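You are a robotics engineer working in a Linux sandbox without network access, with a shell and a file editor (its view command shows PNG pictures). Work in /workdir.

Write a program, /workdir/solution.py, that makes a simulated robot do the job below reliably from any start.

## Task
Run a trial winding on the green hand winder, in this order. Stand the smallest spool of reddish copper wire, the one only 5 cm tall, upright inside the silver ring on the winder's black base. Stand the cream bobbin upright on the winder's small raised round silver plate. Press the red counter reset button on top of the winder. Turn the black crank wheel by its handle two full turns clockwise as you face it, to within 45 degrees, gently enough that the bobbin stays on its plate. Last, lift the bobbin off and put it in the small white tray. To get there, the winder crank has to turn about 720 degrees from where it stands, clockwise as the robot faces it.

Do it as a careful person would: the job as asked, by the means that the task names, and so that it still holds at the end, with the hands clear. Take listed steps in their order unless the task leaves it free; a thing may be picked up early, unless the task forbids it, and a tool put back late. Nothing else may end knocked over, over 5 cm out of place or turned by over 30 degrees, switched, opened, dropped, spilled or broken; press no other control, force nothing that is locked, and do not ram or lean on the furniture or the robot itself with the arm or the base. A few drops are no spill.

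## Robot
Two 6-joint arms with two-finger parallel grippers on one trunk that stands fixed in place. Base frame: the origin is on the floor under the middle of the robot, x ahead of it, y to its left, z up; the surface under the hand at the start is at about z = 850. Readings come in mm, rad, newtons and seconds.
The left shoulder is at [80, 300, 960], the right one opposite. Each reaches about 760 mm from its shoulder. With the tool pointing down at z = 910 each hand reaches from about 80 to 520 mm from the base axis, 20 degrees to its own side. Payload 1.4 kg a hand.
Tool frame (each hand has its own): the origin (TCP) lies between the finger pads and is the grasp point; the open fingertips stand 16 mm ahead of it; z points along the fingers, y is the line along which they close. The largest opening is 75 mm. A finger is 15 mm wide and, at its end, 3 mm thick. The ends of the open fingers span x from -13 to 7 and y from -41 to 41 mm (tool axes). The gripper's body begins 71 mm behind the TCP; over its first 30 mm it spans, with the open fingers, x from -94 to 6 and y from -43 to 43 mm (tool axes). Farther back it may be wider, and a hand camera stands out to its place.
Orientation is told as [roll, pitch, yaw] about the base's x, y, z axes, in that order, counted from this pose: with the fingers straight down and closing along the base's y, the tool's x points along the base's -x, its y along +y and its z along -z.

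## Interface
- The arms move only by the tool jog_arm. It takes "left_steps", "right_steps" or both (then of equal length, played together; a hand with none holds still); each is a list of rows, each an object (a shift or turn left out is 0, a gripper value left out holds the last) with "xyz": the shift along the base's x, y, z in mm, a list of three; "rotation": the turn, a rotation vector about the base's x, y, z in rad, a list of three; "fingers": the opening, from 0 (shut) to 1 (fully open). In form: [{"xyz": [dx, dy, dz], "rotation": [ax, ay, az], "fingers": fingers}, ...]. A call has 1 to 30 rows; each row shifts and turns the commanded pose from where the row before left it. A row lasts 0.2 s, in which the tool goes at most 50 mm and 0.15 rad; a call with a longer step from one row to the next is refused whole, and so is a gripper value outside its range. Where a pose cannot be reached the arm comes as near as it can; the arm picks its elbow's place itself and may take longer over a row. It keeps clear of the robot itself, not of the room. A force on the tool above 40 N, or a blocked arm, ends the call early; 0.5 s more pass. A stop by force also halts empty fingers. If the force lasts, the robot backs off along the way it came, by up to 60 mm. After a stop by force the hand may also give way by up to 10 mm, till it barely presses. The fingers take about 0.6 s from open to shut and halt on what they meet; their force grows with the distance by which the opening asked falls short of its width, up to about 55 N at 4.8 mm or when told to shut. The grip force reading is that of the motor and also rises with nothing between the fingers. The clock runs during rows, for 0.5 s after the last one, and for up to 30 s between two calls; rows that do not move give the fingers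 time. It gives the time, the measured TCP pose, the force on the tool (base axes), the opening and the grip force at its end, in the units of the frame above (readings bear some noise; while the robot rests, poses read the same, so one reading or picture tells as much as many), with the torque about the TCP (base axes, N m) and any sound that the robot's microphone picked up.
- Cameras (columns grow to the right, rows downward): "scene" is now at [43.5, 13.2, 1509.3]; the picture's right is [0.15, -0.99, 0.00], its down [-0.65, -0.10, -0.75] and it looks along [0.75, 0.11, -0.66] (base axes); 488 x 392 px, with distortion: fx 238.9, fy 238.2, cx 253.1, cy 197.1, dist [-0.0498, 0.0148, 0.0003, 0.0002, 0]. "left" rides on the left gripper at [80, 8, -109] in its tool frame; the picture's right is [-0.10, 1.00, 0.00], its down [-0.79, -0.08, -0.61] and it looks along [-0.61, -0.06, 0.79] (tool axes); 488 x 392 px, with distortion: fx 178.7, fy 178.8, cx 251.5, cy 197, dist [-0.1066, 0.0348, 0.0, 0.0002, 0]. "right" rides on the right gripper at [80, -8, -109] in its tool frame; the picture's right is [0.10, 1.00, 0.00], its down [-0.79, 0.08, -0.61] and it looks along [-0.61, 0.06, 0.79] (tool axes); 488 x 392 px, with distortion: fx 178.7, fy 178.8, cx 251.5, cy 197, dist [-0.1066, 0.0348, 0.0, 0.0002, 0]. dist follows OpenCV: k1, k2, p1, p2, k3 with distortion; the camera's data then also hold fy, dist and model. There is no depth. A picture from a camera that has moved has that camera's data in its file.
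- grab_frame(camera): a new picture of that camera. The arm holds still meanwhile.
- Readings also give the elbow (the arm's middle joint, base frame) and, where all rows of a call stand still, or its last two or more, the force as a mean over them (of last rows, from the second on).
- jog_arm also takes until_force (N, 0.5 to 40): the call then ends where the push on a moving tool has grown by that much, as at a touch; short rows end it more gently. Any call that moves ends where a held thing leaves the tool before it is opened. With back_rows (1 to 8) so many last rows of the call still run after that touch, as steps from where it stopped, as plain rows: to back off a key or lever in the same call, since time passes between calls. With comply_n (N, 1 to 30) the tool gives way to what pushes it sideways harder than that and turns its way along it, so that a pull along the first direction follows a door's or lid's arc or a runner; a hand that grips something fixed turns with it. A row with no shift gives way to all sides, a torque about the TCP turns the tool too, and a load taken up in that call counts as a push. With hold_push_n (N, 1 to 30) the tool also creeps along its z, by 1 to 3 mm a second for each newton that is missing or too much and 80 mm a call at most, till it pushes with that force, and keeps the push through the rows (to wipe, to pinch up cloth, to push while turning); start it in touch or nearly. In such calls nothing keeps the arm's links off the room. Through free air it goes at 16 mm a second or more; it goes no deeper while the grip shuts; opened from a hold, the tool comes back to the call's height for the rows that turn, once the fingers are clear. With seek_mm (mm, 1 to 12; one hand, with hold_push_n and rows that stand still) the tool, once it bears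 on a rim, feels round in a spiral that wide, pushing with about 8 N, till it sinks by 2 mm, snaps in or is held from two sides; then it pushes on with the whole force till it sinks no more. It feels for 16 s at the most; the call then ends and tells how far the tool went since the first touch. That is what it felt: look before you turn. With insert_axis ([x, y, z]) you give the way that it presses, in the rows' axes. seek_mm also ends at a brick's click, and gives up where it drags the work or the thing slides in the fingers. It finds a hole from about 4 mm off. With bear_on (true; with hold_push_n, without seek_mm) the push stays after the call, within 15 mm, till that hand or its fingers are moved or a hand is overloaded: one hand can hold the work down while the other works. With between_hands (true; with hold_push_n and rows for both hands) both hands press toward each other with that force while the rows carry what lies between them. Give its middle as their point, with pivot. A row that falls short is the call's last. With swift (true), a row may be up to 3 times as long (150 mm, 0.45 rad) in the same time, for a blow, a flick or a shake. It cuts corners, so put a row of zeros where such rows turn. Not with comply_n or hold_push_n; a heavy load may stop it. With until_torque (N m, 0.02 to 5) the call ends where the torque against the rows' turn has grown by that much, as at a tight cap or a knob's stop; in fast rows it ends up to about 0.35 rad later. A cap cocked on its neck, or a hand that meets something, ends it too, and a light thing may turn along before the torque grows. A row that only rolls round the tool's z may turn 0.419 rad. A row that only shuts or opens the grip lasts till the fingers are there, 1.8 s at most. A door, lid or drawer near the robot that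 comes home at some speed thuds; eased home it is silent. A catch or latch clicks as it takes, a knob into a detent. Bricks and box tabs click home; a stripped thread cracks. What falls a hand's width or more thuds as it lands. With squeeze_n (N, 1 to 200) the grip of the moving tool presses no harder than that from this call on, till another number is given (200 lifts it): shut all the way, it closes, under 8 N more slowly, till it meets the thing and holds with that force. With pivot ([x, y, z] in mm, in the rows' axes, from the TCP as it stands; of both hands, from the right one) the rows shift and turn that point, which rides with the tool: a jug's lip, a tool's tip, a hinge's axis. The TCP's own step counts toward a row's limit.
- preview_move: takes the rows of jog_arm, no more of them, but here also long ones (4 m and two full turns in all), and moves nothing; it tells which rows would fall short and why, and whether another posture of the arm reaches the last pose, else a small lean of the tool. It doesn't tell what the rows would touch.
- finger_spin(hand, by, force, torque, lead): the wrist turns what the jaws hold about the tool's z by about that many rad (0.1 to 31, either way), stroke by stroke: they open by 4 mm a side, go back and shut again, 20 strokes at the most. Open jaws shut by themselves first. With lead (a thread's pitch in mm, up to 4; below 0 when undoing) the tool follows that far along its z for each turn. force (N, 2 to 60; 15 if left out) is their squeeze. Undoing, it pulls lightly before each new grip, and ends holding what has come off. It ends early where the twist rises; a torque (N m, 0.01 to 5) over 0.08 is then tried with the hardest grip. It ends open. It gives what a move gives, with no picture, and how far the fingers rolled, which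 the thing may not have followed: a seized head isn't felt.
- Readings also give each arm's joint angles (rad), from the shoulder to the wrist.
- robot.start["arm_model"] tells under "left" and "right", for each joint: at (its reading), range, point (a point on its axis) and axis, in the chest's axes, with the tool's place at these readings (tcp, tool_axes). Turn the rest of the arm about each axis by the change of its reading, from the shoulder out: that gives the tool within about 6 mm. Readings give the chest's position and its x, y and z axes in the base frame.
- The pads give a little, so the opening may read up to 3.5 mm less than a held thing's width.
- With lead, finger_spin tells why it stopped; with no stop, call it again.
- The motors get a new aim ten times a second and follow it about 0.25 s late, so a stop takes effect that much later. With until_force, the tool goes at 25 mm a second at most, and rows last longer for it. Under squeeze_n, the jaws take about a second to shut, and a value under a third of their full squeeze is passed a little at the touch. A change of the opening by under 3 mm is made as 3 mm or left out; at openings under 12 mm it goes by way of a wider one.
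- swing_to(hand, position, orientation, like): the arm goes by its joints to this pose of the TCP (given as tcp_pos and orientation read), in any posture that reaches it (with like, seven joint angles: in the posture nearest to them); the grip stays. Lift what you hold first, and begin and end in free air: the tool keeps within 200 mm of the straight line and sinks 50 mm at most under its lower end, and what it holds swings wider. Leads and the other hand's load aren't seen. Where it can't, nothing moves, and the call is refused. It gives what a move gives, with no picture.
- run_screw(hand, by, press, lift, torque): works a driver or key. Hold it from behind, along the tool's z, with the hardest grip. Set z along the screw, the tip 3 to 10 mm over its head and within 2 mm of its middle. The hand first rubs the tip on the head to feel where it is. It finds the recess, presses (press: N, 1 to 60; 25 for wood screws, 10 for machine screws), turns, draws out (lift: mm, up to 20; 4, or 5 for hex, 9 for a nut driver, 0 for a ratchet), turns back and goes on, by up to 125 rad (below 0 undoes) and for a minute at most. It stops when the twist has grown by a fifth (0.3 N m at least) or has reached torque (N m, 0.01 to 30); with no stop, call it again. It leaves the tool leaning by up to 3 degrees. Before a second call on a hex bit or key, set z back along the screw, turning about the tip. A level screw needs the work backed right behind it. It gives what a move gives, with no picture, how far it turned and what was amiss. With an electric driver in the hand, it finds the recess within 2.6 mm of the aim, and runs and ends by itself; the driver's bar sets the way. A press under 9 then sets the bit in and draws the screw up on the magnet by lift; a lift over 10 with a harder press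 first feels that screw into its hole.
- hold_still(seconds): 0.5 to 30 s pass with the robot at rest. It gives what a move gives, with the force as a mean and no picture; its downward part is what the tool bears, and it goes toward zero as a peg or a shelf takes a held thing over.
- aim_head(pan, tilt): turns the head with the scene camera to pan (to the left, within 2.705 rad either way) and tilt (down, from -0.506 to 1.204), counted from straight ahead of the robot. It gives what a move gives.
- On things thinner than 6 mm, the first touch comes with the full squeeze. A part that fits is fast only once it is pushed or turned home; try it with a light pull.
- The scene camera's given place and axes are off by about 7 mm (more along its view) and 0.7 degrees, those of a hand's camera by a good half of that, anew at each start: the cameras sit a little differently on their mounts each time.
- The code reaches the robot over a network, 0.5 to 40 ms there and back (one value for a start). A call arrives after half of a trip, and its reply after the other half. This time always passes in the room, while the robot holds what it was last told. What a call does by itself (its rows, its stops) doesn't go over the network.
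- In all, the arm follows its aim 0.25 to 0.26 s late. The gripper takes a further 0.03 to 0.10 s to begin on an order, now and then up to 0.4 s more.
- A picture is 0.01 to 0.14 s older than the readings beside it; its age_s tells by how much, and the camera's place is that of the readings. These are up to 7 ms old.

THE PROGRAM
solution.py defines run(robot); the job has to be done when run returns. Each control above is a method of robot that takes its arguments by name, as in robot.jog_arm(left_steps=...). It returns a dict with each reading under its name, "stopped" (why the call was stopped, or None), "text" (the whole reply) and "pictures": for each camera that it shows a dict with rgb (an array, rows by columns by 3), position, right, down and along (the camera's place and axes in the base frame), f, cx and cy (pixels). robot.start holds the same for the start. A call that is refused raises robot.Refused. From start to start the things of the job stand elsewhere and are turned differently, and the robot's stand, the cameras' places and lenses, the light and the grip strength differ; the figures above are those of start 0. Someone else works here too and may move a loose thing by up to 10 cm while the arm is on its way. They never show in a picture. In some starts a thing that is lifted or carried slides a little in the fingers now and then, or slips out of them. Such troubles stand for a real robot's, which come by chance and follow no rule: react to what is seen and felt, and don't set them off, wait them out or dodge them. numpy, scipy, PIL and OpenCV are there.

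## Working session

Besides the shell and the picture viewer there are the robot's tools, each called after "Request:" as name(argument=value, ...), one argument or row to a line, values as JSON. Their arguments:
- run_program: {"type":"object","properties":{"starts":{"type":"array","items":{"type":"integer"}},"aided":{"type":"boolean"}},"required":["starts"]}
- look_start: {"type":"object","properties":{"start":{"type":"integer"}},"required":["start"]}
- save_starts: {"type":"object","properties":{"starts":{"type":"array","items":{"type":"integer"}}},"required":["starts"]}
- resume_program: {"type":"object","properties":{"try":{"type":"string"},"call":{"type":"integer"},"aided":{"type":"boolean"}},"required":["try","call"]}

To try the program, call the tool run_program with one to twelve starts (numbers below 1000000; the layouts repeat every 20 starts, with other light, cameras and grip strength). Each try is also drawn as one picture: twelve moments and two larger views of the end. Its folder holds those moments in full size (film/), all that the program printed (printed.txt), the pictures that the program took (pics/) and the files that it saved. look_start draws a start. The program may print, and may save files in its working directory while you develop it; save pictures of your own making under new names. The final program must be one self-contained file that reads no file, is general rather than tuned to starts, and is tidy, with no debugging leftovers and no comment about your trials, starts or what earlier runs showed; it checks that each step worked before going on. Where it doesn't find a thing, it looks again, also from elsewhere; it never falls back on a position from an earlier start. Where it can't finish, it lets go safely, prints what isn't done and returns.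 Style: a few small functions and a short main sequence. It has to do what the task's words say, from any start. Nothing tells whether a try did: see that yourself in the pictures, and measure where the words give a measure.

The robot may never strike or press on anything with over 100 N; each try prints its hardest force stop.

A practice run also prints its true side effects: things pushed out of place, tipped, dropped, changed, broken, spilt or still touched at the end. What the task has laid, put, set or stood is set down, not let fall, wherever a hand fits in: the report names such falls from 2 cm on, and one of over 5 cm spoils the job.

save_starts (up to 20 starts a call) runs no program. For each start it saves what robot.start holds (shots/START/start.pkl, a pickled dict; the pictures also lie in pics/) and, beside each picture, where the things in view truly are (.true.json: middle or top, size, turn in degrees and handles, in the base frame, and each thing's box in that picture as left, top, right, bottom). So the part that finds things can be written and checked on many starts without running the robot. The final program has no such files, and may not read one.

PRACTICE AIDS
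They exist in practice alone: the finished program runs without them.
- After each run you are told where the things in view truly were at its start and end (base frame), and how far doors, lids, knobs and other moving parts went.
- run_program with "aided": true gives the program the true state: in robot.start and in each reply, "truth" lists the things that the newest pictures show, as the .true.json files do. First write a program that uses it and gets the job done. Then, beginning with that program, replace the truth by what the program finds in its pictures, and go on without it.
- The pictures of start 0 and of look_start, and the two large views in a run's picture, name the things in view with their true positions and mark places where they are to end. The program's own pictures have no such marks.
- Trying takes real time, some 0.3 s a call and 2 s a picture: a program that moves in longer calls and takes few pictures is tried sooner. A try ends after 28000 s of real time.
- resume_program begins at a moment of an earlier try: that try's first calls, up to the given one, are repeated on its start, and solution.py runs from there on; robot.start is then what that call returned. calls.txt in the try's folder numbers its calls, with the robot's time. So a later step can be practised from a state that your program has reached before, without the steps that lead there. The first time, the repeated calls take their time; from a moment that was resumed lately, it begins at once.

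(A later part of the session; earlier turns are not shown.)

```bash
cd /workdir; cat src/60_plan.py src/70_cell.py src/75_carry.py
```

```text
# ---------------------------------------------------------------- planning

ROOM = 8.0      # the least room that a plan leaves round the hand


def hand_balls(arm, gap, load):
    """Balls (x, y, z, radius) that fill the hand, its camera and its load, in the tool frame."""
    finger = [(5, 2, 13, 3), (-10, 2, 10, 3), (3, 4, -8, 5), (-18, 4, -8, 5), (2, 7, -28, 8), (-30, 7, -30, 8),
              (2, 13, -52, 12), (3, 15, -68, 13), (-50, 12, -54, 12), (-84, 13, -65, 13)]
    balls = [(x, side * (y + gap / 2), z, r) for x, y, z, r in finger for side in (-1, 1)]
    balls += [(x, y, -86, 16) for x in (-80, -40, -2) for y in (-30, 0, 30)]
    balls += [(-44, 0, -130, 32), (-44, 0, -170, 34), (-85, 0, -160, 36), (-44, 0, -240, 42)]
    balls += [(x, 0, -118, 9) for x in (0, 20, 40, 60)] + [(83, 8 * arm.outward, -112, 18)]
    if load:
        name, grasp = load
        rim = [(24 * np.cos(a), 24 * np.sin(a), z) for a in np.arange(12) * np.pi / 6 for z in (3, HEIGHTS[name] - 3)]
        balls += [(*point, 4) for point in apply(grasp, rim)]
    return np.array(balls, float)


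def clearances(arm, tools, obstacles, gap, load=None):
    """For each tool pose, the least room between the hand and the obstacles."""
    balls = hand_balls(arm, gap, load)
    centres = np.array([apply(tool, balls[:, :3]) for tool in tools])
    room = centres[..., 2] - BENCH
    for parts, frame in obstacles:
        local = apply(inverse(frame), centres)
        for part in parts:
            room = np.minimum(room, part.distance(local))
    return (room - balls[:, 3]).min(1)


def backed(arm, tool, up, back=0.0):
    """The pose raised, and drawn toward the shoulder."""
    return pose(up * Z - back * unit((tool[:3, 3] - arm.points[0]) * [1, 1, 0])) @ tool


def travel(arm, layout, goal, margin=22):
    """Go to goal by the lowest way that keeps clear of everything."""
    start, obstacles = arm.tool, bodies(layout)
    ends = clearances(arm, [start, goal], obstacles, arm.gap, arm.load)
    lowest = min(start[2, 3], goal[2, 3])
    ways = sorted(itertools.product(range(0, 301, 20), (0, 40, 90), (0, 40, 90)), key=lambda w: 2 * w[0] + w[1] + w[2])
    for wanted in (margin, margin / 2):
        for rise, first, second in ways:
            corners = [backed(arm, end, max(0, lowest + rise - end[2, 3]), back)
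                       for end, back in ((start, first), (goal, second))] + [goal]
            path = [frame for a, b in zip([start] + corners, corners) for frame in between(a, b, 20)]
            places = np.array([frame[:3, 3] for frame in path])
            least = np.min([room - 2 + 0.3 * np.linalg.norm(places - end[:3, 3], axis=1)
                            for room, end in zip(ends, (start, goal))], axis=0)
            if ((clearances(arm, path, obstacles, arm.gap, arm.load) > np.minimum(least, wanted)).all()
                    and all(arm.solve(frame) is not None for frame in corners + path[::2])):
                arm.move(*corners)
                return
    raise Trouble(f"the {arm.side} hand finds no free way to {goal[:3, 3].round()}")


def feasible(arm, tools, obstacles, margin, gap=FULL_GAP, spare=0.3):
    """Whether the empty hand is clear of the obstacles, and within easy reach, at all these poses."""
    return (clearances(arm, tools, obstacles, gap).min() > margin
            and all(arm.solve(tool, spare) is not None for tool in tools))


def turns(arm, place, widest):
    """Yaws from which a hand might come at a place, the most natural first."""
    return [arm.bearing(place) + turn for turn in sorted(range(-widest, widest + 1, 12), key=abs)]


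def grasp_poses(arm, name, frame, tilt):
    """Tool poses that pinch the rim of the flange that is, or is to become, the upper one."""
    centre, reach = middle(name, frame), HEIGHTS[name] / 2 - 2.5
    if lean(frame) < 45:
        return [aimed(centre + reach * Z, yaw, tilt) @ pose(-PINCH) for yaw in turns(arm, centre, 72)]
    ends = [unit(frame[:3, 2] * [side, side, 0]) for side in (1, -1)]
    return [aimed(centre + reach * end, np.degrees(np.arctan2(end[1], end[0])), tilt - 90) @ pose(-PINCH)
            for end in ends]


def standing(name, tool, frame):
    """The thing's pose in the tool frame, with its axis toward the flange in the fingers."""
    grasp = inverse(tool) @ frame
    flipped = grasp @ pose(HEIGHTS[name] * Z, 180 * X)
    return max(grasp, flipped, key=lambda way: np.linalg.norm(way[:3, 3]))


def set_down_pose(grasp, spot, yaw, tilt):
    """The tool pose at which the load's rim touches down so that it settles with its middle on spot."""
    tool = aimed((0, 0, 0), yaw, tilt)
    load = tool @ grasp
    down = unit(load[:3, 2] * load[2, 2] - Z)
    return pose(spot - load[:3, 3] - FLANGE_RADIUS * (down - unit(down * [1, 1, 0]))) @ tool


def plan_set_down(arm, layout, name, grasp, spot, most=32):
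    """The set-down that leaves the load most nearly upright: (lean, yaw, tilt), or None."""
    level = np.degrees(np.arctan2(-grasp[2, 2], -grasp[0, 2]))
    for extra in sorted(range(-most, most + 1, 4), key=abs):
        for yaw in turns(arm, spot, 48):
            tool = set_down_pose(grasp, spot, yaw, 90 - level + extra)
            if feasible(arm, [tool, pose(30 * Z) @ tool], bodies(layout, but=[name]), ROOM):
                return abs(extra), yaw, 90 - level + extra
    return None


def plan_grasp(arm, layout, name, spot):
    """The grasp from which the thing can be set down most nearly upright: (cost, tool pose), or None."""
    best = None
    for tilt in range(118, 21, -3):
        for rank, tool in enumerate(grasp_poses(arm, name, layout[name], tilt)):
            if feasible(arm, [tool, pose(30 * Z) @ tool], bodies(layout, but=[name]), ROOM):
                plan = plan_set_down(arm, layout, name, standing(name, tool, layout[name]), spot)
                if plan and (best is None or plan[0] + rank / 2 < best[0]):
                    best = plan[0] + rank / 2, tool
                break
        if best and best[0] < 2:
            break
    return best


# ---------------------------------------------------------------- looking round

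SEEN = 0.3      # the share of an outline that counts as seeing a thing
FOUND = {"spool": 0.3, "bobbin": 0.45, "tray": 0.48}     # the same, where it might be anywhere
GAZES = [(-0.1, 0.85), (0.3, 0.7), (-0.5, 0.75), (0.0, 1.1)]


def rest_pose(arm):
    return aimed((330, 490 * arm.outward, 1020), 35 * arm.outward, 20)


def is_parked(arm):
    return np.linalg.norm((rest_pose(arm) - arm.tool)[:3, 3]) < 50


class Cell:
    """The robot, and where it last saw the things on the bench."""

    def __init__(self, robot):
        self.robot, self.layout = robot, {}
        self.arms = [Arm(robot, "right"), Arm(robot, "left")]
        self.placed, self.done, self.crank, self.crank_end = set(), set(), 0.0, None

    def holder(self, name):
        return next((arm for arm in self.arms if arm.load and arm.load[0] == name), None)

    def park(self, arm):
        """Take a hand aside, out of the other's way and of the head camera's view."""
        if is_parked(arm):
            return
        if self.layout:
            travel(arm, self.layout, rest_pose(arm), margin=40)
        else:
            arm.move(pose(100 * Z) @ arm.tool, rest_pose(arm))

    def ready(self, arm):
        """Make room for an arm and, at its first use, measure its errors in front of the winder."""
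        for other in self.arms:
            if other is not arm:
                self.park(other)
        for place in ((-200, -130 + 110 * arm.outward, 225), (-240, -130 + 170 * arm.outward, 260),
                      (-170, -130 + 60 * arm.outward, 240)):
            if not arm.calibrated:
                spot, aim = apply(self.layout["winder"], [place, (60, -140, 0)])
                yaw = (np.degrees(np.arctan2(*(aim - spot)[1::-1])) + arm.bearing(spot)) / 2
                travel(arm, self.layout, aimed(spot + 40 * Z, yaw, 74), margin=45)
                if arm.check_mount():
                    arm.move(aimed(spot, yaw, 58))
                    arm.look(self.layout, search=44, doubt=1.5)
                    arm.calibrated = arm.look(self.layout).score > SEEN
        if not arm.calibrated:
            raise Trouble(f"the {arm.side} hand's camera doesn't find its fingertips and the winder")

    def head_view(self, gaze):
        """A head picture whose pose is corrected by the winder; None if that doesn't show."""
        self.robot.aim_head(pan=gaze[0], tilt=gaze[1])
        self.robot.hold_still(seconds=0.5)
        view = View(self.robot.grab_frame(camera="scene")["pictures"]["scene"])
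        if not self.layout:
            frame = find_winder(view)
            if frame is None:
                return None
            self.layout.update(winder=frame, bench=frame, handle=frame, button=frame)
        view.hiding = [body for arm in self.arms for body in arm.links()]
        view.learn(bodies(self.layout) + view.hiding)
        motion, score, _ = fit(view, bodies(self.layout, "winder"), bodies(self.layout, but=["winder"]) + view.hiding,
                               freedoms(view.eye, 6, 0.7), 6)
        view.pose = inverse(motion) @ view.pose
        return view if score > 0.25 else None

    def locate(self, view, name, within=np.inf):
        """Look for a loose thing where it was, then within a distance of there; tells whether it shows."""
        known, score = self.layout.get(name), 0.0
        if known is not None:
            frame, score = confirm(view, self.layout, name, known)
        if score < FOUND[name] + 0.1:
            frames = list(guesses(view, self.layout, name))
            if known is not None:
                frames = [known] + [frame for frame in frames if np.linalg.norm((frame - known)[:2, 3]) < within]
            frame, score = find(view, self.layout, name, frames)
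        if score > FOUND[name]:
            self.layout[name] = frame
        return score > FOUND[name]

    def views(self):
        """Views of the bench: the head's in several directions, then each hand's from above."""
        for gaze in GAZES:
            yield self.head_view(gaze)
        for arm, shift in itertools.product(self.arms if self.layout else [], (0, 200)):
            self.ready(arm)
            spot = np.array([400, (300 - shift) * arm.outward, 1120])
            travel(arm, self.layout, aimed(spot, arm.bearing(spot), 15))
            view = arm.look(self.layout)
            view.hiding = arm.in_view()
            yield view

    def survey(self):
        """With the hands out of the way, find the loose things that are neither held nor seen to be placed."""
        missing = [name for name in ("tray", "spool", "bobbin") if name not in self.placed and not self.holder(name)]
        for arm in self.arms:
            self.park(arm)
        for within in (300, np.inf):
            for view in self.views():
                missing = [name for name in missing if view is None or not self.locate(view, name, within)]
                if not missing:
                    return
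        raise Trouble("can't find the " + (" and the ".join(missing) if self.layout else "winder"))

    def glance(self):
        """Note loose things that have been moved, as far as the arms let the head camera see them."""
        view = self.head_view(GAZES[0])
        for name in HEIGHTS:
            if view is not None and name not in self.placed and in_sight(view, self.layout, name):
                known = self.layout[name]
                if self.locate(view, name, 150) and np.linalg.norm((self.layout[name] - known)[:3, 3]) < 8:
                    self.layout[name] = known

    def see(self, arm, name):
        """Measure a thing with the hand's camera; gives its shift from where it was thought to be."""
        view = arm.look(self.layout)
        view.hiding = arm.in_view()
        frame, score, length = refit(view, self.layout, name, self.layout[name], view.hiding, (9, 9, 5), (2, 2, 6), 14)
        if score < SEEN or length < 60:
            self.placed.discard(name)
            self.locate(view, name, 150)
            raise Trouble(f"the {name} is not where it was")
        shift, self.layout[name] = middle(name, frame) - middle(name, self.layout[name]), frame
        return shift

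    def see_load(self, arm):
        """Measure how the load sits in the fingers."""
        name, grasp = arm.load
        view = arm.look(self.layout)
        frame, score, _ = refit(view, self.layout, name, arm.tool @ grasp, arm.in_view()[:1], 7, 14, 14)
        if score < SEEN or arm.gap < 25:
            raise Trouble(f"the {name} is not in the fingers as it was")
        arm.load = name, inverse(arm.tool) @ frame


# ---------------------------------------------------------------- carrying

SQUEEZE = {"spool": 30, "bobbin": 12}
SLACK = {"ring": 9, "plate": 1.5, "tray": 5, "bench": 9}    # mm by which a load may be off as it goes down


def seat(layout, name, where):
    """Where the middle of a thing's underside belongs; on the bench, that is a free spot in easy reach."""
    if where == "tray":
        return apply(layout["tray"], TRAY_FLOOR * Z)
    if where != "bench":
        return apply(layout["winder"], RING if where == "ring" else PLATE)
    spots = np.array([(x, y, BENCH) for x in (430, 470, 510) for y in range(-320, 161, 40)], float)
    room = np.min([part.distance(apply(inverse(frame), spots + 20 * Z))
                   for parts, frame in bodies(layout, but=[name, "bench"]) for part in parts], axis=0)
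    return spots[np.argmax(np.minimum(room, 110) - 0.1 * np.abs(spots[:, 1] + 60))]


def is_seated(layout, name, where):
    if where == "tray":
        return (np.abs(apply(inverse(layout["tray"]), middle(name, layout[name]))) < [50, 35, 45]).all()
    offset = middle(name, layout[name]) - seat(layout, name, where) - HEIGHTS[name] / 2 * Z
    return lean(layout[name]) < 4 and np.linalg.norm(offset[:2]) < (22 if where == "ring" else 8) and abs(offset[2]) < 5


def choose_grasp(cell, name, where):
    """The better hand and its grasp, for the seat or else for a halt on the bench."""
    for halt in (where, "bench"):
        plans = [(plan_grasp(arm, cell.layout, name, seat(cell.layout, name, halt)), arm) for arm in cell.arms]
        plans = [(plan[0] + 4 * (not arm.calibrated), arm, plan[1]) for plan, arm in plans if plan]
        if plans:
            return min(plans, key=lambda plan: plan[0])[1:]
    raise Trouble(f"no hand can take the {name}")


def approach(cell, name, where):
    """Bring a hand near a thing, till all is seen to stay put; gives the arm and its grasp."""
    layout = cell.layout
    for _ in range(5):
        arm, tool = choose_grasp(cell, name, where)
        calibrated, before = arm.calibrated, dict(layout)
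        cell.ready(arm)
        if calibrated:
            travel(arm, layout, backed(arm, tool, 55, 45))
            cell.glance()
            if all(layout[thing] is before[thing] for thing in before):
                return arm, tool
    raise Trouble(f"the things round the {name} don't stay put")


def pick(cell, name, where):
    """Take a thing by the rim of its upper flange and lift it; gives the arm that holds it."""
    arm, tool = approach(cell, name, where)
    for height in (22, 0, 0):
        shift = cell.see(arm, name)
        if np.linalg.norm(shift) > 20:
            raise Trouble(f"the {name} has moved")
        tool = pose(shift) @ tool
        arm.settle(pose(height * Z) @ tool, 2.5, 4)
    arm.grip(0, squeeze_n=SQUEEZE[name])
    if not 45 < arm.gap < 60:
        raise Trouble(f"the fingers missed the {name}")
    arm.load = name, standing(name, arm.tool, cell.layout.pop(name))
    tool = arm.tool
    arm.jog([arm.sag / 4] * 4)
    arm.settle(pose(35 * Z) @ tool, 15, 15, step=8)
    return arm


def bring(cell, arm, where):
    """Carry the load till it hangs just over its seat, or over the bench if this hold can't reach that.

    Gives the seat, and the tool pose at which the load touches down on it.
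    """
    layout, name, plan = cell.layout, arm.load[0], None
    cell.see_load(arm)
    for height in (45, 15, 12):
        if plan is None or abs(lean(arm.tool @ arm.load[1]) - plan[0]) > 8:
            plan = plan_set_down(arm, layout, name, arm.load[1], seat(layout, name, where))
        if plan is None and where == "bench":
            raise Trouble(f"the {name} can't be set down from this hold")
        if plan is None:
            return bring(cell, arm, "bench")
        tool = set_down_pose(arm.load[1], seat(layout, name, where), *plan[1:])
        if height > 20:
            travel(arm, layout, pose(height * Z) @ tool, margin=40)
            if where == "tray":
                cell.see(arm, "tray")
        else:
            arm.settle(pose(height * Z) @ tool, SLACK[where], 5 + 1.5 * SLACK[where])
        cell.see_load(arm)
    spot = seat(layout, name, where)
    return spot, set_down_pose(arm.load[1], spot, *plan[1:])


def set_down(cell, arm, where):
    """Lower the load on its seat till it rests, let it go, draw the hand away and see how it stands."""
    spot, tool = bring(cell, arm, where)
    name, free = arm.load[0], arm.lead
    for _ in range(3):
        arm.move(pose(-4 * Z) @ tool, step=3)
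        if (arm.tool - tool)[2, 3] < 2:
            break
    arm.relax(free - arm.sag / 2)
    arm.grip(arm.gap + 9)
    arm.load, cell.layout[name] = None, pose(spot)
    arm.grip(FULL_GAP)
    arm.move(backed(arm, arm.tool, 40, 30), step=8)
    cell.see(arm, name)


def deliver(cell, name, where):
    """See to it that a thing stands on its seat."""
    for moves_left in (3, 2, 1, 0):
        if not cell.holder(name) and is_seated(cell.layout, name, where):
            cell.placed.add(name)
            return
        if moves_left:
            cell.placed.discard(name)
            set_down(cell, cell.holder(name) or pick(cell, name, where), where)
    raise Trouble(f"the {name} doesn't come to stand on the {where}")
```

```bash
cd /workdir; cat src/80_winder.py src/90_main.py; cat dev/dbg.py dev/lib.py dev/t7.py dev/slides.py
```

```text
# ---------------------------------------------------------------- button and crank

def plan_press(cell):
    """The arm and the pose, as steep as it can reach, at which its shut fingertips touch the button."""
    top = apply(cell.layout["winder"], BUTTON)
    for tilt, arm in itertools.product(range(45, 86, 5), cell.arms[::-1]):
        for yaw in turns(arm, top, 12):
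            tool = aimed(top, yaw, tilt) @ pose(-FINGERTIPS.mean(0))
            if feasible(arm, [tool, pose(30 * Z) @ tool], bodies(cell.layout, but=["button"]), 6, gap=0, spare=0.5):
                return arm, tool
    raise Trouble("no hand reaches the button")


def press_button(cell):
    """Push on the button with the shut fingertips, harder step by step, till it has clicked and is home."""
    arm, tool = plan_press(cell)
    cell.ready(arm)
    arm.grip(0, squeeze_n=20)
    travel(arm, cell.layout, pose(30 * Z) @ tool)
    for height in (12, 10):
        arm.look(cell.layout)
        arm.settle(pose(height * Z) @ tool, 1.5, 6)
    free, arm.clicked, beyond = arm.lead, False, 0
    for _ in range(16):
        beyond += arm.clicked
        stopped = arm.follow(between(arm.tool, pose(-16 * Z) @ tool, 4))
        arm.look(cell.layout)
        slid = np.linalg.norm((arm.tool - tool)[:3, 3] - 4 * tool[:3, 2]) > 10
        if stopped or slid or beyond == 2:
            break
    arm.relax(free)
    if arm.clicked:
        cell.done.add("press")
    arm.move(pose(30 * Z) @ tool, step=8)
    arm.grip(FULL_GAP)
    if "press" not in cell.done:
        raise Trouble("the button didn't click")


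STROKE = 60     # degrees that the crank turns in one hold, the hand rolling along with its fixed handle
GRIP_DEPTH = -83


def handle_point(layout, angle):
    """Where the handle is held when the crank stands angle degrees clockwise from three o'clock."""
    return apply(layout["winder"], HUB + apply(pose(turn=angle * X), (GRIP_DEPTH, -CRANK_RADIUS, 0)))


def crank_pose(layout, angle, roll, tilt):
    turn = pose(turn=turn_of(layout["winder"]))
    return pose(handle_point(layout, angle)) @ turn @ pose(turn=roll * X) @ aimed(-3 * Z, 0, tilt)


def set_crank(layout, angle):
    layout["handle"] = layout["winder"] @ pose(HUB) @ pose(turn=angle * X) @ pose(-HUB)


def nearest_angle(angle, near):
    return near + (angle - near + 180) % 360 - 180


def plan_crank(cell):
    """The arm, its tilt and its roll in mid stroke, with which it can follow the whole circle."""
    obstacles = bodies(cell.layout, but=["handle"])
    for margin, arm, tilt, roll in itertools.product((12, 5), cell.arms[::-1], (48, 44, 40, 52, 36), (0, -10, -20)):
        tools = [crank_pose(cell.layout, angle, arm.outward * roll + way * STROKE / 2, tilt)
                 for angle in range(0, 360, 30) for way in (-1, 0, 1)]
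        if feasible(arm, tools, obstacles, margin, gap=30):
            return arm, tilt, arm.outward * roll
    raise Trouble("no hand can follow the crank's handle round")


def read_crank(cell):
    """Measure the crank's angle, near the one counted, from beside the wheel."""
    arm, layout, doubt = cell.arms[0], cell.layout, 180 if cell.crank_end is None else 96
    hub, axis = apply(layout["winder"], HUB), layout["winder"][:3, 0]
    free = np.vstack([0.15 * np.r_[np.cross(hub, axis), axis], freedoms(hub, 1.5, 0)[:3]])
    cell.ready(arm)
    for spot in (((-60, -200, 160), 70, 62), ((-60, -260, 200), 65, 55), ((-90, -190, 190), 45, 55)):
        travel(arm, layout, layout["winder"] @ aimed(*spot), margin=30)
        view, found = arm.look(layout), []
        for angle in cell.crank + np.arange(-doubt, doubt, 12):
            set_crank(layout, angle)
            motion, score, length = fit(view, bodies(layout, "handle"), bodies(layout, but=["handle"]) + arm.in_view(),
                                        free, reaches=(6, 4, 2, 1.5))
            found.append((score * min(1.0, length / 70), angle + turn_of(motion) @ axis))
        score, angle = max(found)
        rival = max(other for other, turn in found if abs(nearest_angle(turn, angle) - angle) > 40)
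        set_crank(layout, cell.crank)
        if score > max(SEEN, rival + 0.08):
            cell.crank = angle
            set_crank(layout, angle)
            return angle
    raise Trouble("can't see the crank's handle")


def stroke(cell, arm, goal, roll, tilt):
    """Take the handle, turn it to goal with the hand rolling along from roll, and let it go."""
    layout, free = cell.layout, arm.lead
    arm.grip(0, squeeze_n=35)
    if abs(arm.gap - 2 * HANDLE_RADIUS) > 4:
        raise Trouble("the fingers missed the crank's handle")
    tool = arm.tool
    first = min(cell.crank + np.arange(-30, 31), key=lambda guess: (
        ((handle_point(layout, guess) - tool[:3, 3]) @ tool[:3, 1] / 2) ** 2 + ((guess - cell.crank) / 6) ** 2))
    held, cell.crank = apply(inverse(tool), handle_point(layout, first)), first
    for _ in range(4):
        angles = np.linspace(cell.crank, goal, int(abs(goal - cell.crank) / 4) + 2)[1:]
        stopped = arm.follow([crank_pose(layout, angle, roll + np.clip(angle - first, -STROKE, STROKE), tilt)
                              for angle in angles])
        _, y, z = apply(inverse(layout["winder"]) @ arm.tool, held) - HUB
        cell.crank = nearest_angle(np.degrees(np.arctan2(-z, -y)), cell.crank)
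        if stopped or abs(goal - cell.crank) < 10:
            break
    set_crank(layout, cell.crank)
    slipped = arm.gap < 2 * HANDLE_RADIUS - 4
    arm.relax(free)
    arm.grip(42)
    if stopped or slipped or abs(goal - cell.crank) > 30:
        raise Trouble(stopped or "the crank didn't follow the hand")


def wind(cell, end):
    """Turn the crank to the angle end, stroke by stroke."""
    layout = cell.layout
    arm, tilt, roll = plan_crank(cell)
    cell.ready(arm)
    arm.grip(50)
    tool = crank_pose(layout, cell.crank, 0, tilt)
    travel(arm, layout, backed(arm, tool, 50, 20))
    arm.look(layout)
    arm.settle(pose(20 * Z) @ tool, 3, 6)
    arm.look(layout)
    arm.move(tool, step=8)
    while abs(end - cell.crank) > 12:
        turn = (end - cell.crank) / np.ceil(abs(end - cell.crank) / (STROKE + 5))
        arm.settle(crank_pose(layout, cell.crank, roll - turn / 2, tilt), 3, 4, step=15)
        stroke(cell, arm, cell.crank + turn, roll - turn / 2, tilt)
    arm.move(crank_pose(layout, cell.crank, 0, tilt), step=15)
    arm.move(backed(arm, arm.tool, 50, 20), step=10)
    arm.grip(FULL_GAP)


def check_bobbin(cell):
    cell.see(cell.arms[0], "bobbin")
    if not is_seated(cell.layout, "bobbin", "plate"):
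        raise Trouble("the bobbin has left its plate")


def turn_crank(cell):
    """Two full turns from where the crank first stood; a later call goes on where this one was cut short."""
    angle = read_crank(cell)
    check_bobbin(cell)
    if cell.crank_end is None:
        cell.crank_end = angle + 720
    if abs(cell.crank_end - angle) > 20:
        wind(cell, cell.crank_end)
        if abs(cell.crank_end - read_crank(cell)) > 20:
            raise Trouble(f"the crank is {cell.crank_end - cell.crank:.0f} degrees short of two turns")
        check_bobbin(cell)


# ---------------------------------------------------------------- the job

ATTEMPTS = 12
STEPS = {"spool": "stand the spool in the ring", "plate": "stand the bobbin on the plate",
         "press": "press the reset button", "crank": "turn the crank twice", "tray": "put the bobbin in the tray"}


def free_hands(cell):
    """After a trouble: stop pushing, open a hand that holds no load, and draw it out of the work."""
    for arm in cell.arms:
        if not arm.calibrated or arm.tool[2, 3] > BENCH + 260 or is_parked(arm):
            continue
        if arm.lead[2] < -15:
            arm.relax(np.zeros(6))
        if arm.load and arm.gap < 25:
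            name, grasp = arm.load
            arm.load, cell.layout[name] = None, resting(cell.layout, name, apply(arm.tool, grasp[:3, 3]), 0, False)
        if not arm.load:
            arm.grip(FULL_GAP)
        arm.move(pose(45 * unit(Z - 0.6 * arm.tool[:3, 2])) @ arm.tool, step=8)


def check_spool(cell):
    """Look at the spool once more, from in front of the ring."""
    arm, spot = cell.arms[0], apply(cell.layout["winder"], RING + [-80, 0, 120])
    cell.ready(arm)
    travel(arm, cell.layout, aimed(spot, arm.bearing(spot), 55))
    cell.see(arm, "spool")


def work(cell):
    """Do, in their order, the steps that are still open."""
    cell.survey()
    deliver(cell, "spool", "ring")
    cell.done.add("spool")
    if "crank" not in cell.done:
        deliver(cell, "bobbin", "plate")
        cell.done.add("plate")
        if "press" not in cell.done:
            press_button(cell)
        turn_crank(cell)
        cell.done.add("crank")
    deliver(cell, "bobbin", "tray")
    cell.done.add("tray")
    check_spool(cell)
    deliver(cell, "spool", "ring")


def let_go(cell):
    """Put down what a hand still holds, and take the hands clear."""
    for arm in cell.arms:
        if arm.load:
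            set_down(cell, arm, "bench")
        cell.park(arm)


def persist(cell, action, attempts):
    """Run an action till it ends without trouble; tells whether it did."""
    for attempt in range(attempts):
        try:
            if attempt:
                free_hands(cell)
            action(cell)
            return True
        except (Trouble, cell.robot.Refused) as trouble:
            print("Trouble:", trouble)
    return False


def run(robot):
    cell = Cell(robot)
    finished = persist(cell, work, ATTEMPTS)
    persist(cell, let_go, 3)
    if not finished:
        print("Not done:", "; ".join(text for step, text in STEPS.items() if step not in cell.done) or "the last check")
import pickle, os, time
np.set_printoptions(precision=1,suppress=True,linewidth=200)
DBG={'n':0,'truth':{},'t':0,'moves':0}
NAMES={'spool':'copper wire spool','bobbin':'coil bobbin','tray':'counting tray','crank':'winder crank','spindle':'winding spindle','button':'counter reset button'}
def _truth(rep):
    if 'time_s' in rep: DBG['t']=rep['time_s']
    for t in rep.get('truth') or []:
        if t['name']=='copper wire spool' and t['size'][2]>70: continue
        DBG['truth'][t['name']]=dict(t,n=DBG['n'])
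def tr(name):
    t=DBG['truth'].get(NAMES[name])
    return t and {k:t[k] for k in('centre','tilt','now','n') if k in t}
class Spy:
    def __init__(s,r): s.r=r; s.start=r.start; s.Refused=r.Refused; _truth(r.start)
    def __getattr__(s,k):
        f=getattr(s.r,k)
        def g(**kw):
            rep=f(**kw); DBG['n']+=1; _truth(rep); DBG['rep']=rep
            if k=='grab_frame': DBG['pic']=rep['pictures'][kw['camera']]
            if rep.get('stopped'): say('STOP',rep['stopped'][:170])
            for line in rep.get('text','').split('\n'):
                if any(w in line.lower() for w in('sound','heard','click','thud')): say('SOUND',line[:200],repr(rep.get('heard')))
            return rep
        return g
def yt(T):
    y=T[:3,1]; yaw=np.degrees(np.arctan2(-y[0],y[1])); d=np.array([np.cos(np.radians(yaw)),np.sin(np.radians(yaw)),0])
    return np.array([yaw,np.degrees(np.arctan2(T[:3,2]@d,-T[2,2])),np.degrees(np.arcsin(y[2]))])
_LOG=open('log.txt','a')
def say(*a): print('[%d %.0fs]'%(DBG['n'],DBG['t']),*a,file=_LOG,flush=True)
def rel(name,frame):
    "estimate minus truth, in the winder's frame"
    t=tr(name); c=DBG['truth'].get('winder crank')
    if not t or not c: return ''
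    return 'err %s tilt %s (n%d)'%(apply(inverse(DBG['cell'].layout['winder']),middle(name,frame))-(np.array(t['centre'])-[*c['pivot'][:2],850]),t.get('tilt'),t['n'])
def report():
    L=DBG['cell'].layout
    for n in HEIGHTS:
        if n in L: say('   *',n,middle(n,L[n]),'lean %.0f'%lean(L[n]),rel(n,L[n]))
_look=Arm.look
def look(self,layout,*a,**k):
    before=self.tool; v=_look(self,layout,*a,**k); e=difference(self.tool,before)
    say('look',self.side,'%.2f'%v.score,'tool',self.tool[:3,3],yt(self.tool),'corr',e[:3],np.degrees(e[3:]))
    pickle.dump(dict(pic=DBG['pic'],pose=v.pose,before=before,tool=self.tool,mount=self.mount,layout=dict(layout),gap=self.gap,load=self.load,side=self.side,truth=dict(DBG['truth'])),open('look%03d.pkl'%DBG['n'],'wb'))
    return v
Arm.look=look
_mount=Arm.check_mount
def check_mount(self):
    m=self.mount; r=_mount(self); say('mount',self.side,r,(inverse(self.reading)@View(DBG['pic']).pose-self.mount)[:3,3]*-1); return r
Arm.check_mount=check_mount
_move=Arm.move
def move(self,*t,**k):
    _move(self,*t,**k)
    if DBG.get('moves',1): say('  move',self.side,t[-1][:3,3],'err',(self.tool-t[-1])[:3,3],'F',self.force,'el %.2f'%self.joints[2])
Arm.move=move
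_refit=refit
def refit(view,layout,name,*a):
    r=_refit(view,layout,name,*a)
    if a[2]!=(15,15,1): DBG['fit']=r
    return r
_find=find
def find(view,layout,name,frames):
    r=_find(view,layout,name,frames); say('   find',name,len(frames),'%.2f'%r[1]); return r
def _wrap(cls,name,after):
    old=getattr(cls,name)
    def new(self,*a,**k):
        r=None
        try:
            r=old(self,*a,**k); return r
        finally: after(self,r,*a)
    setattr(cls,name,new)
_wrap(Cell,'see',lambda c,r,arm,n:say('   see',n,'%.2f %d'%DBG['fit'][1:],'shift',r,'lean %.1f'%lean(DBG['fit'][0]),rel(n,DBG['fit'][0])))
_wrap(Cell,'see_load',lambda c,r,arm:say('   load',arm.load[0],'%.2f %d'%DBG['fit'][1:],'gap',arm.gap,'top in tool',apply(inverse(arm.tool)@DBG['fit'][0],(HEIGHTS[arm.load[0]]-2.5)*Z),'lean %.1f'%lean(DBG['fit'][0]),rel(arm.load[0],DBG['fit'][0])))
_wrap(Cell,'locate',lambda c,r,v,n,*w:say('   locate',n,r,*((middle(n,c.layout[n]),'lean %.0f'%lean(c.layout[n]),rel(n,c.layout[n])) if r else ())))
def _head(c,v,gaze):
    say('head',gaze,v is not None)
    pickle.dump(dict(pic=DBG['pic'],pose=v and v.pose,layout=dict(c.layout),arms=[(a.joints,a.bias,a.offset,a.gap,a.load) for a in c.arms],truth=dict(DBG['truth'])),open('head%03d.pkl'%DBG['n'],'wb'))
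_wrap(Cell,'head_view',_head)
_stroke=stroke
def stroke(cell,arm,goal,*a):
    angle=cell.crank; _stroke(cell,arm,goal,*a); say('   stroke %.0f -> %.0f: %.0f'%(angle,goal,cell.crank),arm.force)
def true_layout():
    T=DBG['truth']; f=lambda t:pose((*t['centre'][:2],850),(0,0,t['yaw'])); W=pose((*T['winder crank']['pivot'][:2],850))
    return dict(winder=W,handle=W,bench=W,button=W,bobbin=f(T['coil bobbin']),spool=f(T['copper wire spool']),tray=f(T['counting tray']))

def _step(name):
    old=globals()[name]
    def new(cell,*a):
        say('==',name,*[x.side if isinstance(x,Arm) else x for x in a]); r=old(cell,*a)
        if name=='read_crank': say('   crank %.1f'%r,tr('crank'))
        return r
    globals()[name]=new
for _n in('deliver','pick','set_down','press_button','read_crank','wind','check_spool','free_hands','let_go'): _step(_n)
_print=print
def say(*a): _print('[%d %.0fs]'%(DBG['n'],DBG['t']),*a,file=_LOG,flush=True)
def print(*a): say('!!',*a); _print(*a)
_init=Cell.__init__
def _cinit(self,robot): DBG['cell']=self; _init(self,robot)
Cell.__init__=_cinit
_run=run
def run(robot): _run(Spy(robot))
import pickle,os,glob,json,time,sys
for f in sorted(glob.glob('/workdir/src/[1-8]*.py')): exec(compile(open(f).read(),f,'exec'))
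np.set_printoptions(precision=1,suppress=True,linewidth=200)
def truth(s):
    T={t['name']:t for t in json.load(open(f'/workdir/shots/{s}/pics/000_scene.true.json'))['things']}
    f=lambda t:pose((*t['centre'][:2],850),(0,0,t['yaw'])); W=pose((*T['winder crank']['pivot'][:2],850))
    return dict(winder=W,handle=W,bench=W,button=W,bobbin=f(T['coil bobbin']),spool=f(T['copper wire spool']),tray=f(T['counting tray']))
def draw(view,bodies,others,sc=2,flip=False,crop=None):
    im=(255*np.clip(view.rgb/255,0,1)**0.7).astype(np.uint8)[...,::-1]
    im=cv2.resize(im,None,fx=sc,fy=sc,interpolation=cv2.INTER_CUBIC)
    if bodies:
        pts,out,i=outline(view,bodies,others,spacing=2.0); px=view.project(pts)
        for u,v in (px+.5)*sc-.5: cv2.circle(im,(int(u*16),int(v*16)),8,(255,0,255),-1,cv2.LINE_AA,4)
    if crop is not None: im=im[int(crop[1]*sc):int(crop[3]*sc),int(crop[0]*sc):int(crop[2]*sc)]
    return np.ascontiguousarray(im[::-1,::-1]) if flip else im
def yaw_of(F): return np.degrees(np.arctan2(F[1,0],F[0,0]))
class R: pass
def restore(run,n):
    "Cell at the look or head dump n of a run"
    d=f'/workdir/runs/{run}/'; s=int(run.split('start')[1])%20
    r=R(); r.start=pickle.load(open(f'/workdir/shots/{s}/start.pkl','rb')); c=Cell(r)
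    hs=sorted(glob.glob(d+'head*.pkl')); h=min(hs,key=lambda f:abs(int(f[-7:-4])-n)); h=pickle.load(open(h,'rb'))
    for a,(j,b,o,g,l) in zip(c.arms,h['arms']): a.joints,a.bias,a.offset,a.gap,a.load=j,b,o,g,l; a.calibrated=True; a.reading=a.chain(j)[0]
    c.layout=h['layout']
    if os.path.exists(d+'look%03d.pkl'%n):
        k=pickle.load(open(d+'look%03d.pkl'%n,'rb')); a=c.arms[k['side']=='left']; c.layout=k['layout']; a.load,a.gap,a.mount=k['load'],k['gap'],k['mount']; a.joints=a.solve(k['tool'],-.2); a.reading=a.chain(a.joints)[0]
    return c
exec(open('/workdir/dev/lib.py').read())
exec(open('/workdir/dev/dbg.py').read().split('_LOG=')[0])
class R: pass
if len(sys.argv)>1: PINCH[:]=eval(sys.argv[1])
for s in range(20):
    if s==3: continue
    r=R(); r.start=pickle.load(open(f'/workdir/shots/{s}/start.pkl','rb')); L=truth(s); A=[Arm(r,'right'),Arm(r,'left')]; W=L['winder']; t=time.time()
    o='%2d'%s
    for name,spot in(('spool',apply(W,RING)),('bobbin',apply(W,PLATE)),('bobbin',apply(L['tray'],8*Z))):
        o+=' |'
        ps=[(plan_grasp(a,L,name,spot),a) for a in A]; ps=[x for x in ps if x[0]]
        if not ps: o+=' -------------------'
        else:
            p,a=min(ps,key=lambda x:x[0][0]); q=plan_set_down(a,L,name,standing(name,p[1],L[name]),spot)
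            o+=' %s%4.1f %3.0f/%2.0f>%3.0f/%2.0f'%(a.side[0],p[0],*yt(p[1])[:2],q[1],q[2])
        L[name]=pose(spot)
    print(o)
import re,sys,glob,numpy as np
np.set_printoptions(precision=1,suppress=True)
for f in sorted(sum([glob.glob(f'/workdir/runs/{a}*/log.txt') for a in sys.argv[1:]],[])):
    o=[];cur=None
    for l in open(f):
        if '== pick' in l: cur=[l.split()[4][0]]; o.append(cur)
        m=re.search(r'load \w+ ([\d.]+) .*top in tool \[([^\]]*)\] lean ([\d.]+)',l)
        if m and cur is not None and float(m[1])>.3:
            v=np.array(m[2].split(),float)
            if len(cur)==1 or np.abs(v-cur[-1]).max()>3: cur.append(v)
        if 'STOP' in l and 'left the tool' in l and cur is not None: cur.append('OUT'); cur=None
    print(f.split('/')[-2],' | '.join(' '.join(str(x) if isinstance(x,str) else '(%.0f,%.0f)'%(x[0],x[2]) for x in c) for c in o))
```

```bash
cd /workdir; for s in 11 19; do echo "=== $s"; grep -n -B8 -A14 "left the tool" runs/020_start$s/log.txt | cut -c1-220 | head -60; done; ls runs/020_start11 | head -30
```

```text
=== 11
35-[46 66s] == pick bobbin plate
36-[50 75s] head (-0.1, 0.85) True
37-[52 76s] look right 0.43 tool [455.5  16.  949.4] [15.6 58.3 -0.2] corr [-0.1  1.4  0.7] [0.  0.  0.4]
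38-[52 76s]    see bobbin 0.57 225 shift [-0.3 -1.4  0.6] lean 0.1 err [-1.1 -0.4  0.6] tilt 0 (n52)
39-[55 79s] look right 0.42 tool [489.1  45.7 910.9] [13.9 58.4 -0. ] corr [-2.5  3.  -1.8] [-0.  -0.4 -0.1]
40-[55 79s]    see bobbin 0.63 162 shift [-2.9  1.2 -0.9] lean 0.7 err [-4.   0.8 -0.3] tilt 0 (n55)
41-[58 82s] look right 0.43 tool [489.2  44.7 888.4] [14.1 58.1 -0.1] corr [ 1.3  0.5 -1. ] [-0.   0.1  0.1]
42-[58 82s]    see bobbin 0.60 235 shift [ 1.3  0.9 -1. ] lean 0.7 err [-2.7  1.7 -1.3] tilt 0 (n58)
43:[61 88s] STOP stopped in row 5 (right hand): the held thing left the tool; the commanded pose is now the measured one
44:[61 88s] !! Trouble: stopped in row 5 (right hand): the held thing left the tool; the commanded pose is now the measured one
45-[61 88s] == free_hands
46-[67 102s] head (-0.1, 0.85) True
47-[67 102s]    find tray 7 0.56
48-[67 102s]    locate tray True [ 374.3 -125.9  867.8] lean 0 err [-2.1  0.5  0.8] tilt 0 (n67)
49-[67 102s] == deliver spool ring
50-[67 102s] == deliver bobbin plate
51-[67 102s] == set_down right plate
52-[69 103s] look right 0.00 tool [ 328.1 -488.7 1021.6] [-35.3  20.1   0.1] corr [-0.  -0.1  0.2] [-0.  0. -0.]
53-[69 103s]    load bobbin 0.07 210 gap 0.0 top in tool [-4.9 -9.2 -0.8] lean 33.9 err [-174.5 -536.9  135.8] tilt 0 (n69)
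54-[69 103s] !! Trouble: the bobbin is not in the fingers as it was
55-[69 103s] == free_hands
56-[72 105s] head (-0.1, 0.85) True
57-[72 105s]    find tray 7 0.55
58-[72 105s]    locate tray True [ 374.3 -125.9  867.8] lean 0 err [-2.1  0.5  0.8] tilt 0 (n72)
=== 19
114-[249 426s] head (-0.1, 0.85) True
115-[249 426s]    locate tray True [ 384.5 -229.9  867.8] lean 0 err [ 2.1 -2.5  0.8] tilt 0 (n249)
116-[251 428s] look left 0.57 tool [441.9 -15.  945.5] [-39.5  58.1   0.1] corr [-0.4 -0.2  0. ] [ 0.  -0.1  0. ]
117-[251 428s]    see bobbin 0.67 292 shift [ 0.4 -0.2 -0.1] lean 0.2 err [-0.2 -1.1 -0.3] tilt 0 (n251)
118-[254 431s] look left 0.55 tool [475.8 -44.1 912.3] [-40.   57.8  -0.2] corr [0.5 0.7 1.2] [ 0.   0.2 -0.3]
119-[254 431s]    see bobbin 0.61 402 shift [-0.3  1.2  1.1] lean 0.5 err [-0.6  0.1  0.8] tilt 0 (n254)
120-[257 434s] look left 0.50 tool [473.7 -42.2 890.7] [-39.9  57.9  -0. ] corr [-1.9  1.  -0.4] [ 0.  -0.  -0.1]
121-[257 434s]    see bobbin 0.42 412 shift [-3.8  2.  -0.3] lean 1.0 err [-4.3  2.1  0.5] tilt 0 (n257)
122:[260 441s] STOP stopped in row 5 (left hand): the held thing left the tool; the commanded pose is now the measured one
123:[260 441s] !! Trouble: stopped in row 5 (left hand): the held thing left the tool; the commanded pose is now the measured one
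124-[260 441s] == free_hands
125-[265 451s] head (-0.1, 0.85) True
126-[265 451s]    locate tray True [ 384.  -229.8  867.8] lean 0 err [ 1.6 -2.4  0.8] tilt 0 (n265)
127-[265 451s] == deliver spool ring
128-[265 451s] == deliver bobbin tray
129-[265 451s] == set_down left tray
130-[267 452s] look left 0.31 tool [ 334.5  484.9 1021.9] [35.2 20.5 -1.3] corr [ 3.9 -3.4  2.3] [-0.7 -1.1  0.2]
131-[267 452s]    load bobbin 0.06 182 gap 0.0 top in tool [-3.3 -1.7 -1.6] lean 32.9 err [-160.   529.   136.2] tilt 0 (n267)
132-[267 452s] !! Trouble: the bobbin is not in the fingers as it was
133-[267 452s] == free_hands
134-[270 454s] head (-0.1, 0.85) True
135-[270 454s]    locate tray True [ 384.  -229.7  867.8] lean 0 err [ 1.6 -2.4  0.8] tilt 0 (n270)
136-[270 454s] == deliver spool ring
137-[270 454s] == deliver bobbin tray
calls.txt
film
film.png
head005.pkl
head018.pkl
head050.pkl
head067.pkl
head072.pkl
head077.pkl
head082.pkl
head087.pkl
head092.pkl
head097.pkl
head102.pkl
head107.pkl
head112.pkl
head117.pkl
log.txt
look012.pkl
look014.pkl
look020.pkl
look023.pkl
look026.pkl
look031.pkl
look034.pkl
look037.pkl
look039.pkl
look046.pkl
look052.pkl
look055.pkl
```

```bash
cd /workdir; python3 dev/slides.py 017 018 019 020; time python3 dev/t7.py
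```

```text
017_start2 s (-0,1) (-4,4)
019_start2 s (-7,1) | b (-6,4) | b (-9,2)
019_start4 s (-4,5) | b (-5,4) | b (-6,2)
019_start6 s (-4,5) | b (-5,3) | b (-1,3)
019_start7 s OUT | s (-4,2) | b (-5,3) (2,8) | b (-2,1)
019_start8 s (-3,6) | b (-5,3) | b (-6,3)
019_start9 s (-4,3) | b (-4,3) | b (-4,2)
020_start10 s (-3,4) | b (-3,3) | b (-5,7)
020_start11 s (-6,5) | b OUT
020_start12 s (-3,4) | b (-7,4) | b (-7,-1) (4,-14)
020_start13 s (-4,3) OUT | s OUT
020_start14 s (-4,5) | b (-4,4) | b (-6,-0)
020_start15 s (-4,4) | b (-5,4) | b (-7,2)
020_start16 s (-3,2) | b (1,3) | b (-7,3)
020_start17 s (-4,2) | b (-5,4) | b (-6,1)
020_start18 s | s (-5,3) | s (-4,3) | s (-3,3) | s (-4,3) | s (-5,3) | s (-4,3) | s (-3,3) | s OUT
020_start19 s (-6,5) | b (-5,5) (-3,2) | b (-9,1) (-7,4) | b OUT
 0 | r 0.5   6/58>  5/58 | r13.0  44/55> 19/67 | r 8.0  19/70>-13/62
 1 | r 0.0   0/61>  1/61 | r 1.5  -7/55> 16/55 | r 4.0  16/61>-20/57
 2 | r 0.0   4/58> 14/58 | r20.0  30/58> 26/78 | l22.0   2/85>-35/65
 4 | r 0.0   6/61> 10/61 | r 0.5  12/55> 24/55 | r 4.0  24/61>-23/57
 5 | r 0.5  27/58> 14/58 | r21.5  11/58> 26/78 | l22.0   2/85>-45/65
 6 | r 0.0  10/61> 10/61 | r 1.5  23/58> 24/58 | r 4.0  24/67>-11/63
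 7 | r 0.5 -11/61> 15/61 | l 0.0 -39/58>  0/58 | r 4.0  28/67>-27/63
 8 | r 1.5 -16/58> 10/58 | r16.0  35/58> 23/74 | r12.0  23/76>-32/64
 9 | r 0.5   6/55> 10/55 | r16.0  28/58> 23/74 | r12.0  23/76> 43/64
10 | r 0.0  -3/61> 15/61 | l 0.0 -36/58>-12/58 | r 4.0  28/67>-15/63
11 | r 0.5  12/58> 10/58 | r 1.5  16/58> 24/58 | r 4.0  24/67>-17/63
12 | r 0.0  19/61> 10/61 | r 0.5  25/55> 24/55 | r 4.0  24/67> 78/63
13 | r 0.0  -1/61> 31/61 | l 0.0 -36/58> -8/58 | l 2.0   4/61>-96/61
14 | r 0.0 -15/61>  6/61 | r 0.0  33/58> 20/58 | r 4.0  20/61>-36/57
15 | r 1.0   2/58>  5/58 | r12.0  25/58> 19/70 | r 8.0  19/70>-50/62
16 | r 0.0  34/58> 14/58 | r20.0  41/58> 26/78 | l22.0   2/85> 18/65
17 | r 1.5  -7/55> 15/55 | r 9.5  23/58> 28/66 | r 4.0  28/67>  3/63
18 | r20.0 -10/49> 46/69 | r16.0  20/58> 23/74 | r12.0  23/76>-40/64
19 | r 1.5 -24/58> 15/58 | l 8.0 -45/58>  0/66 | l 6.0   0/67>-94/63
real	1m10.077s
user	1m10.187s
sys	0m0.072s
```

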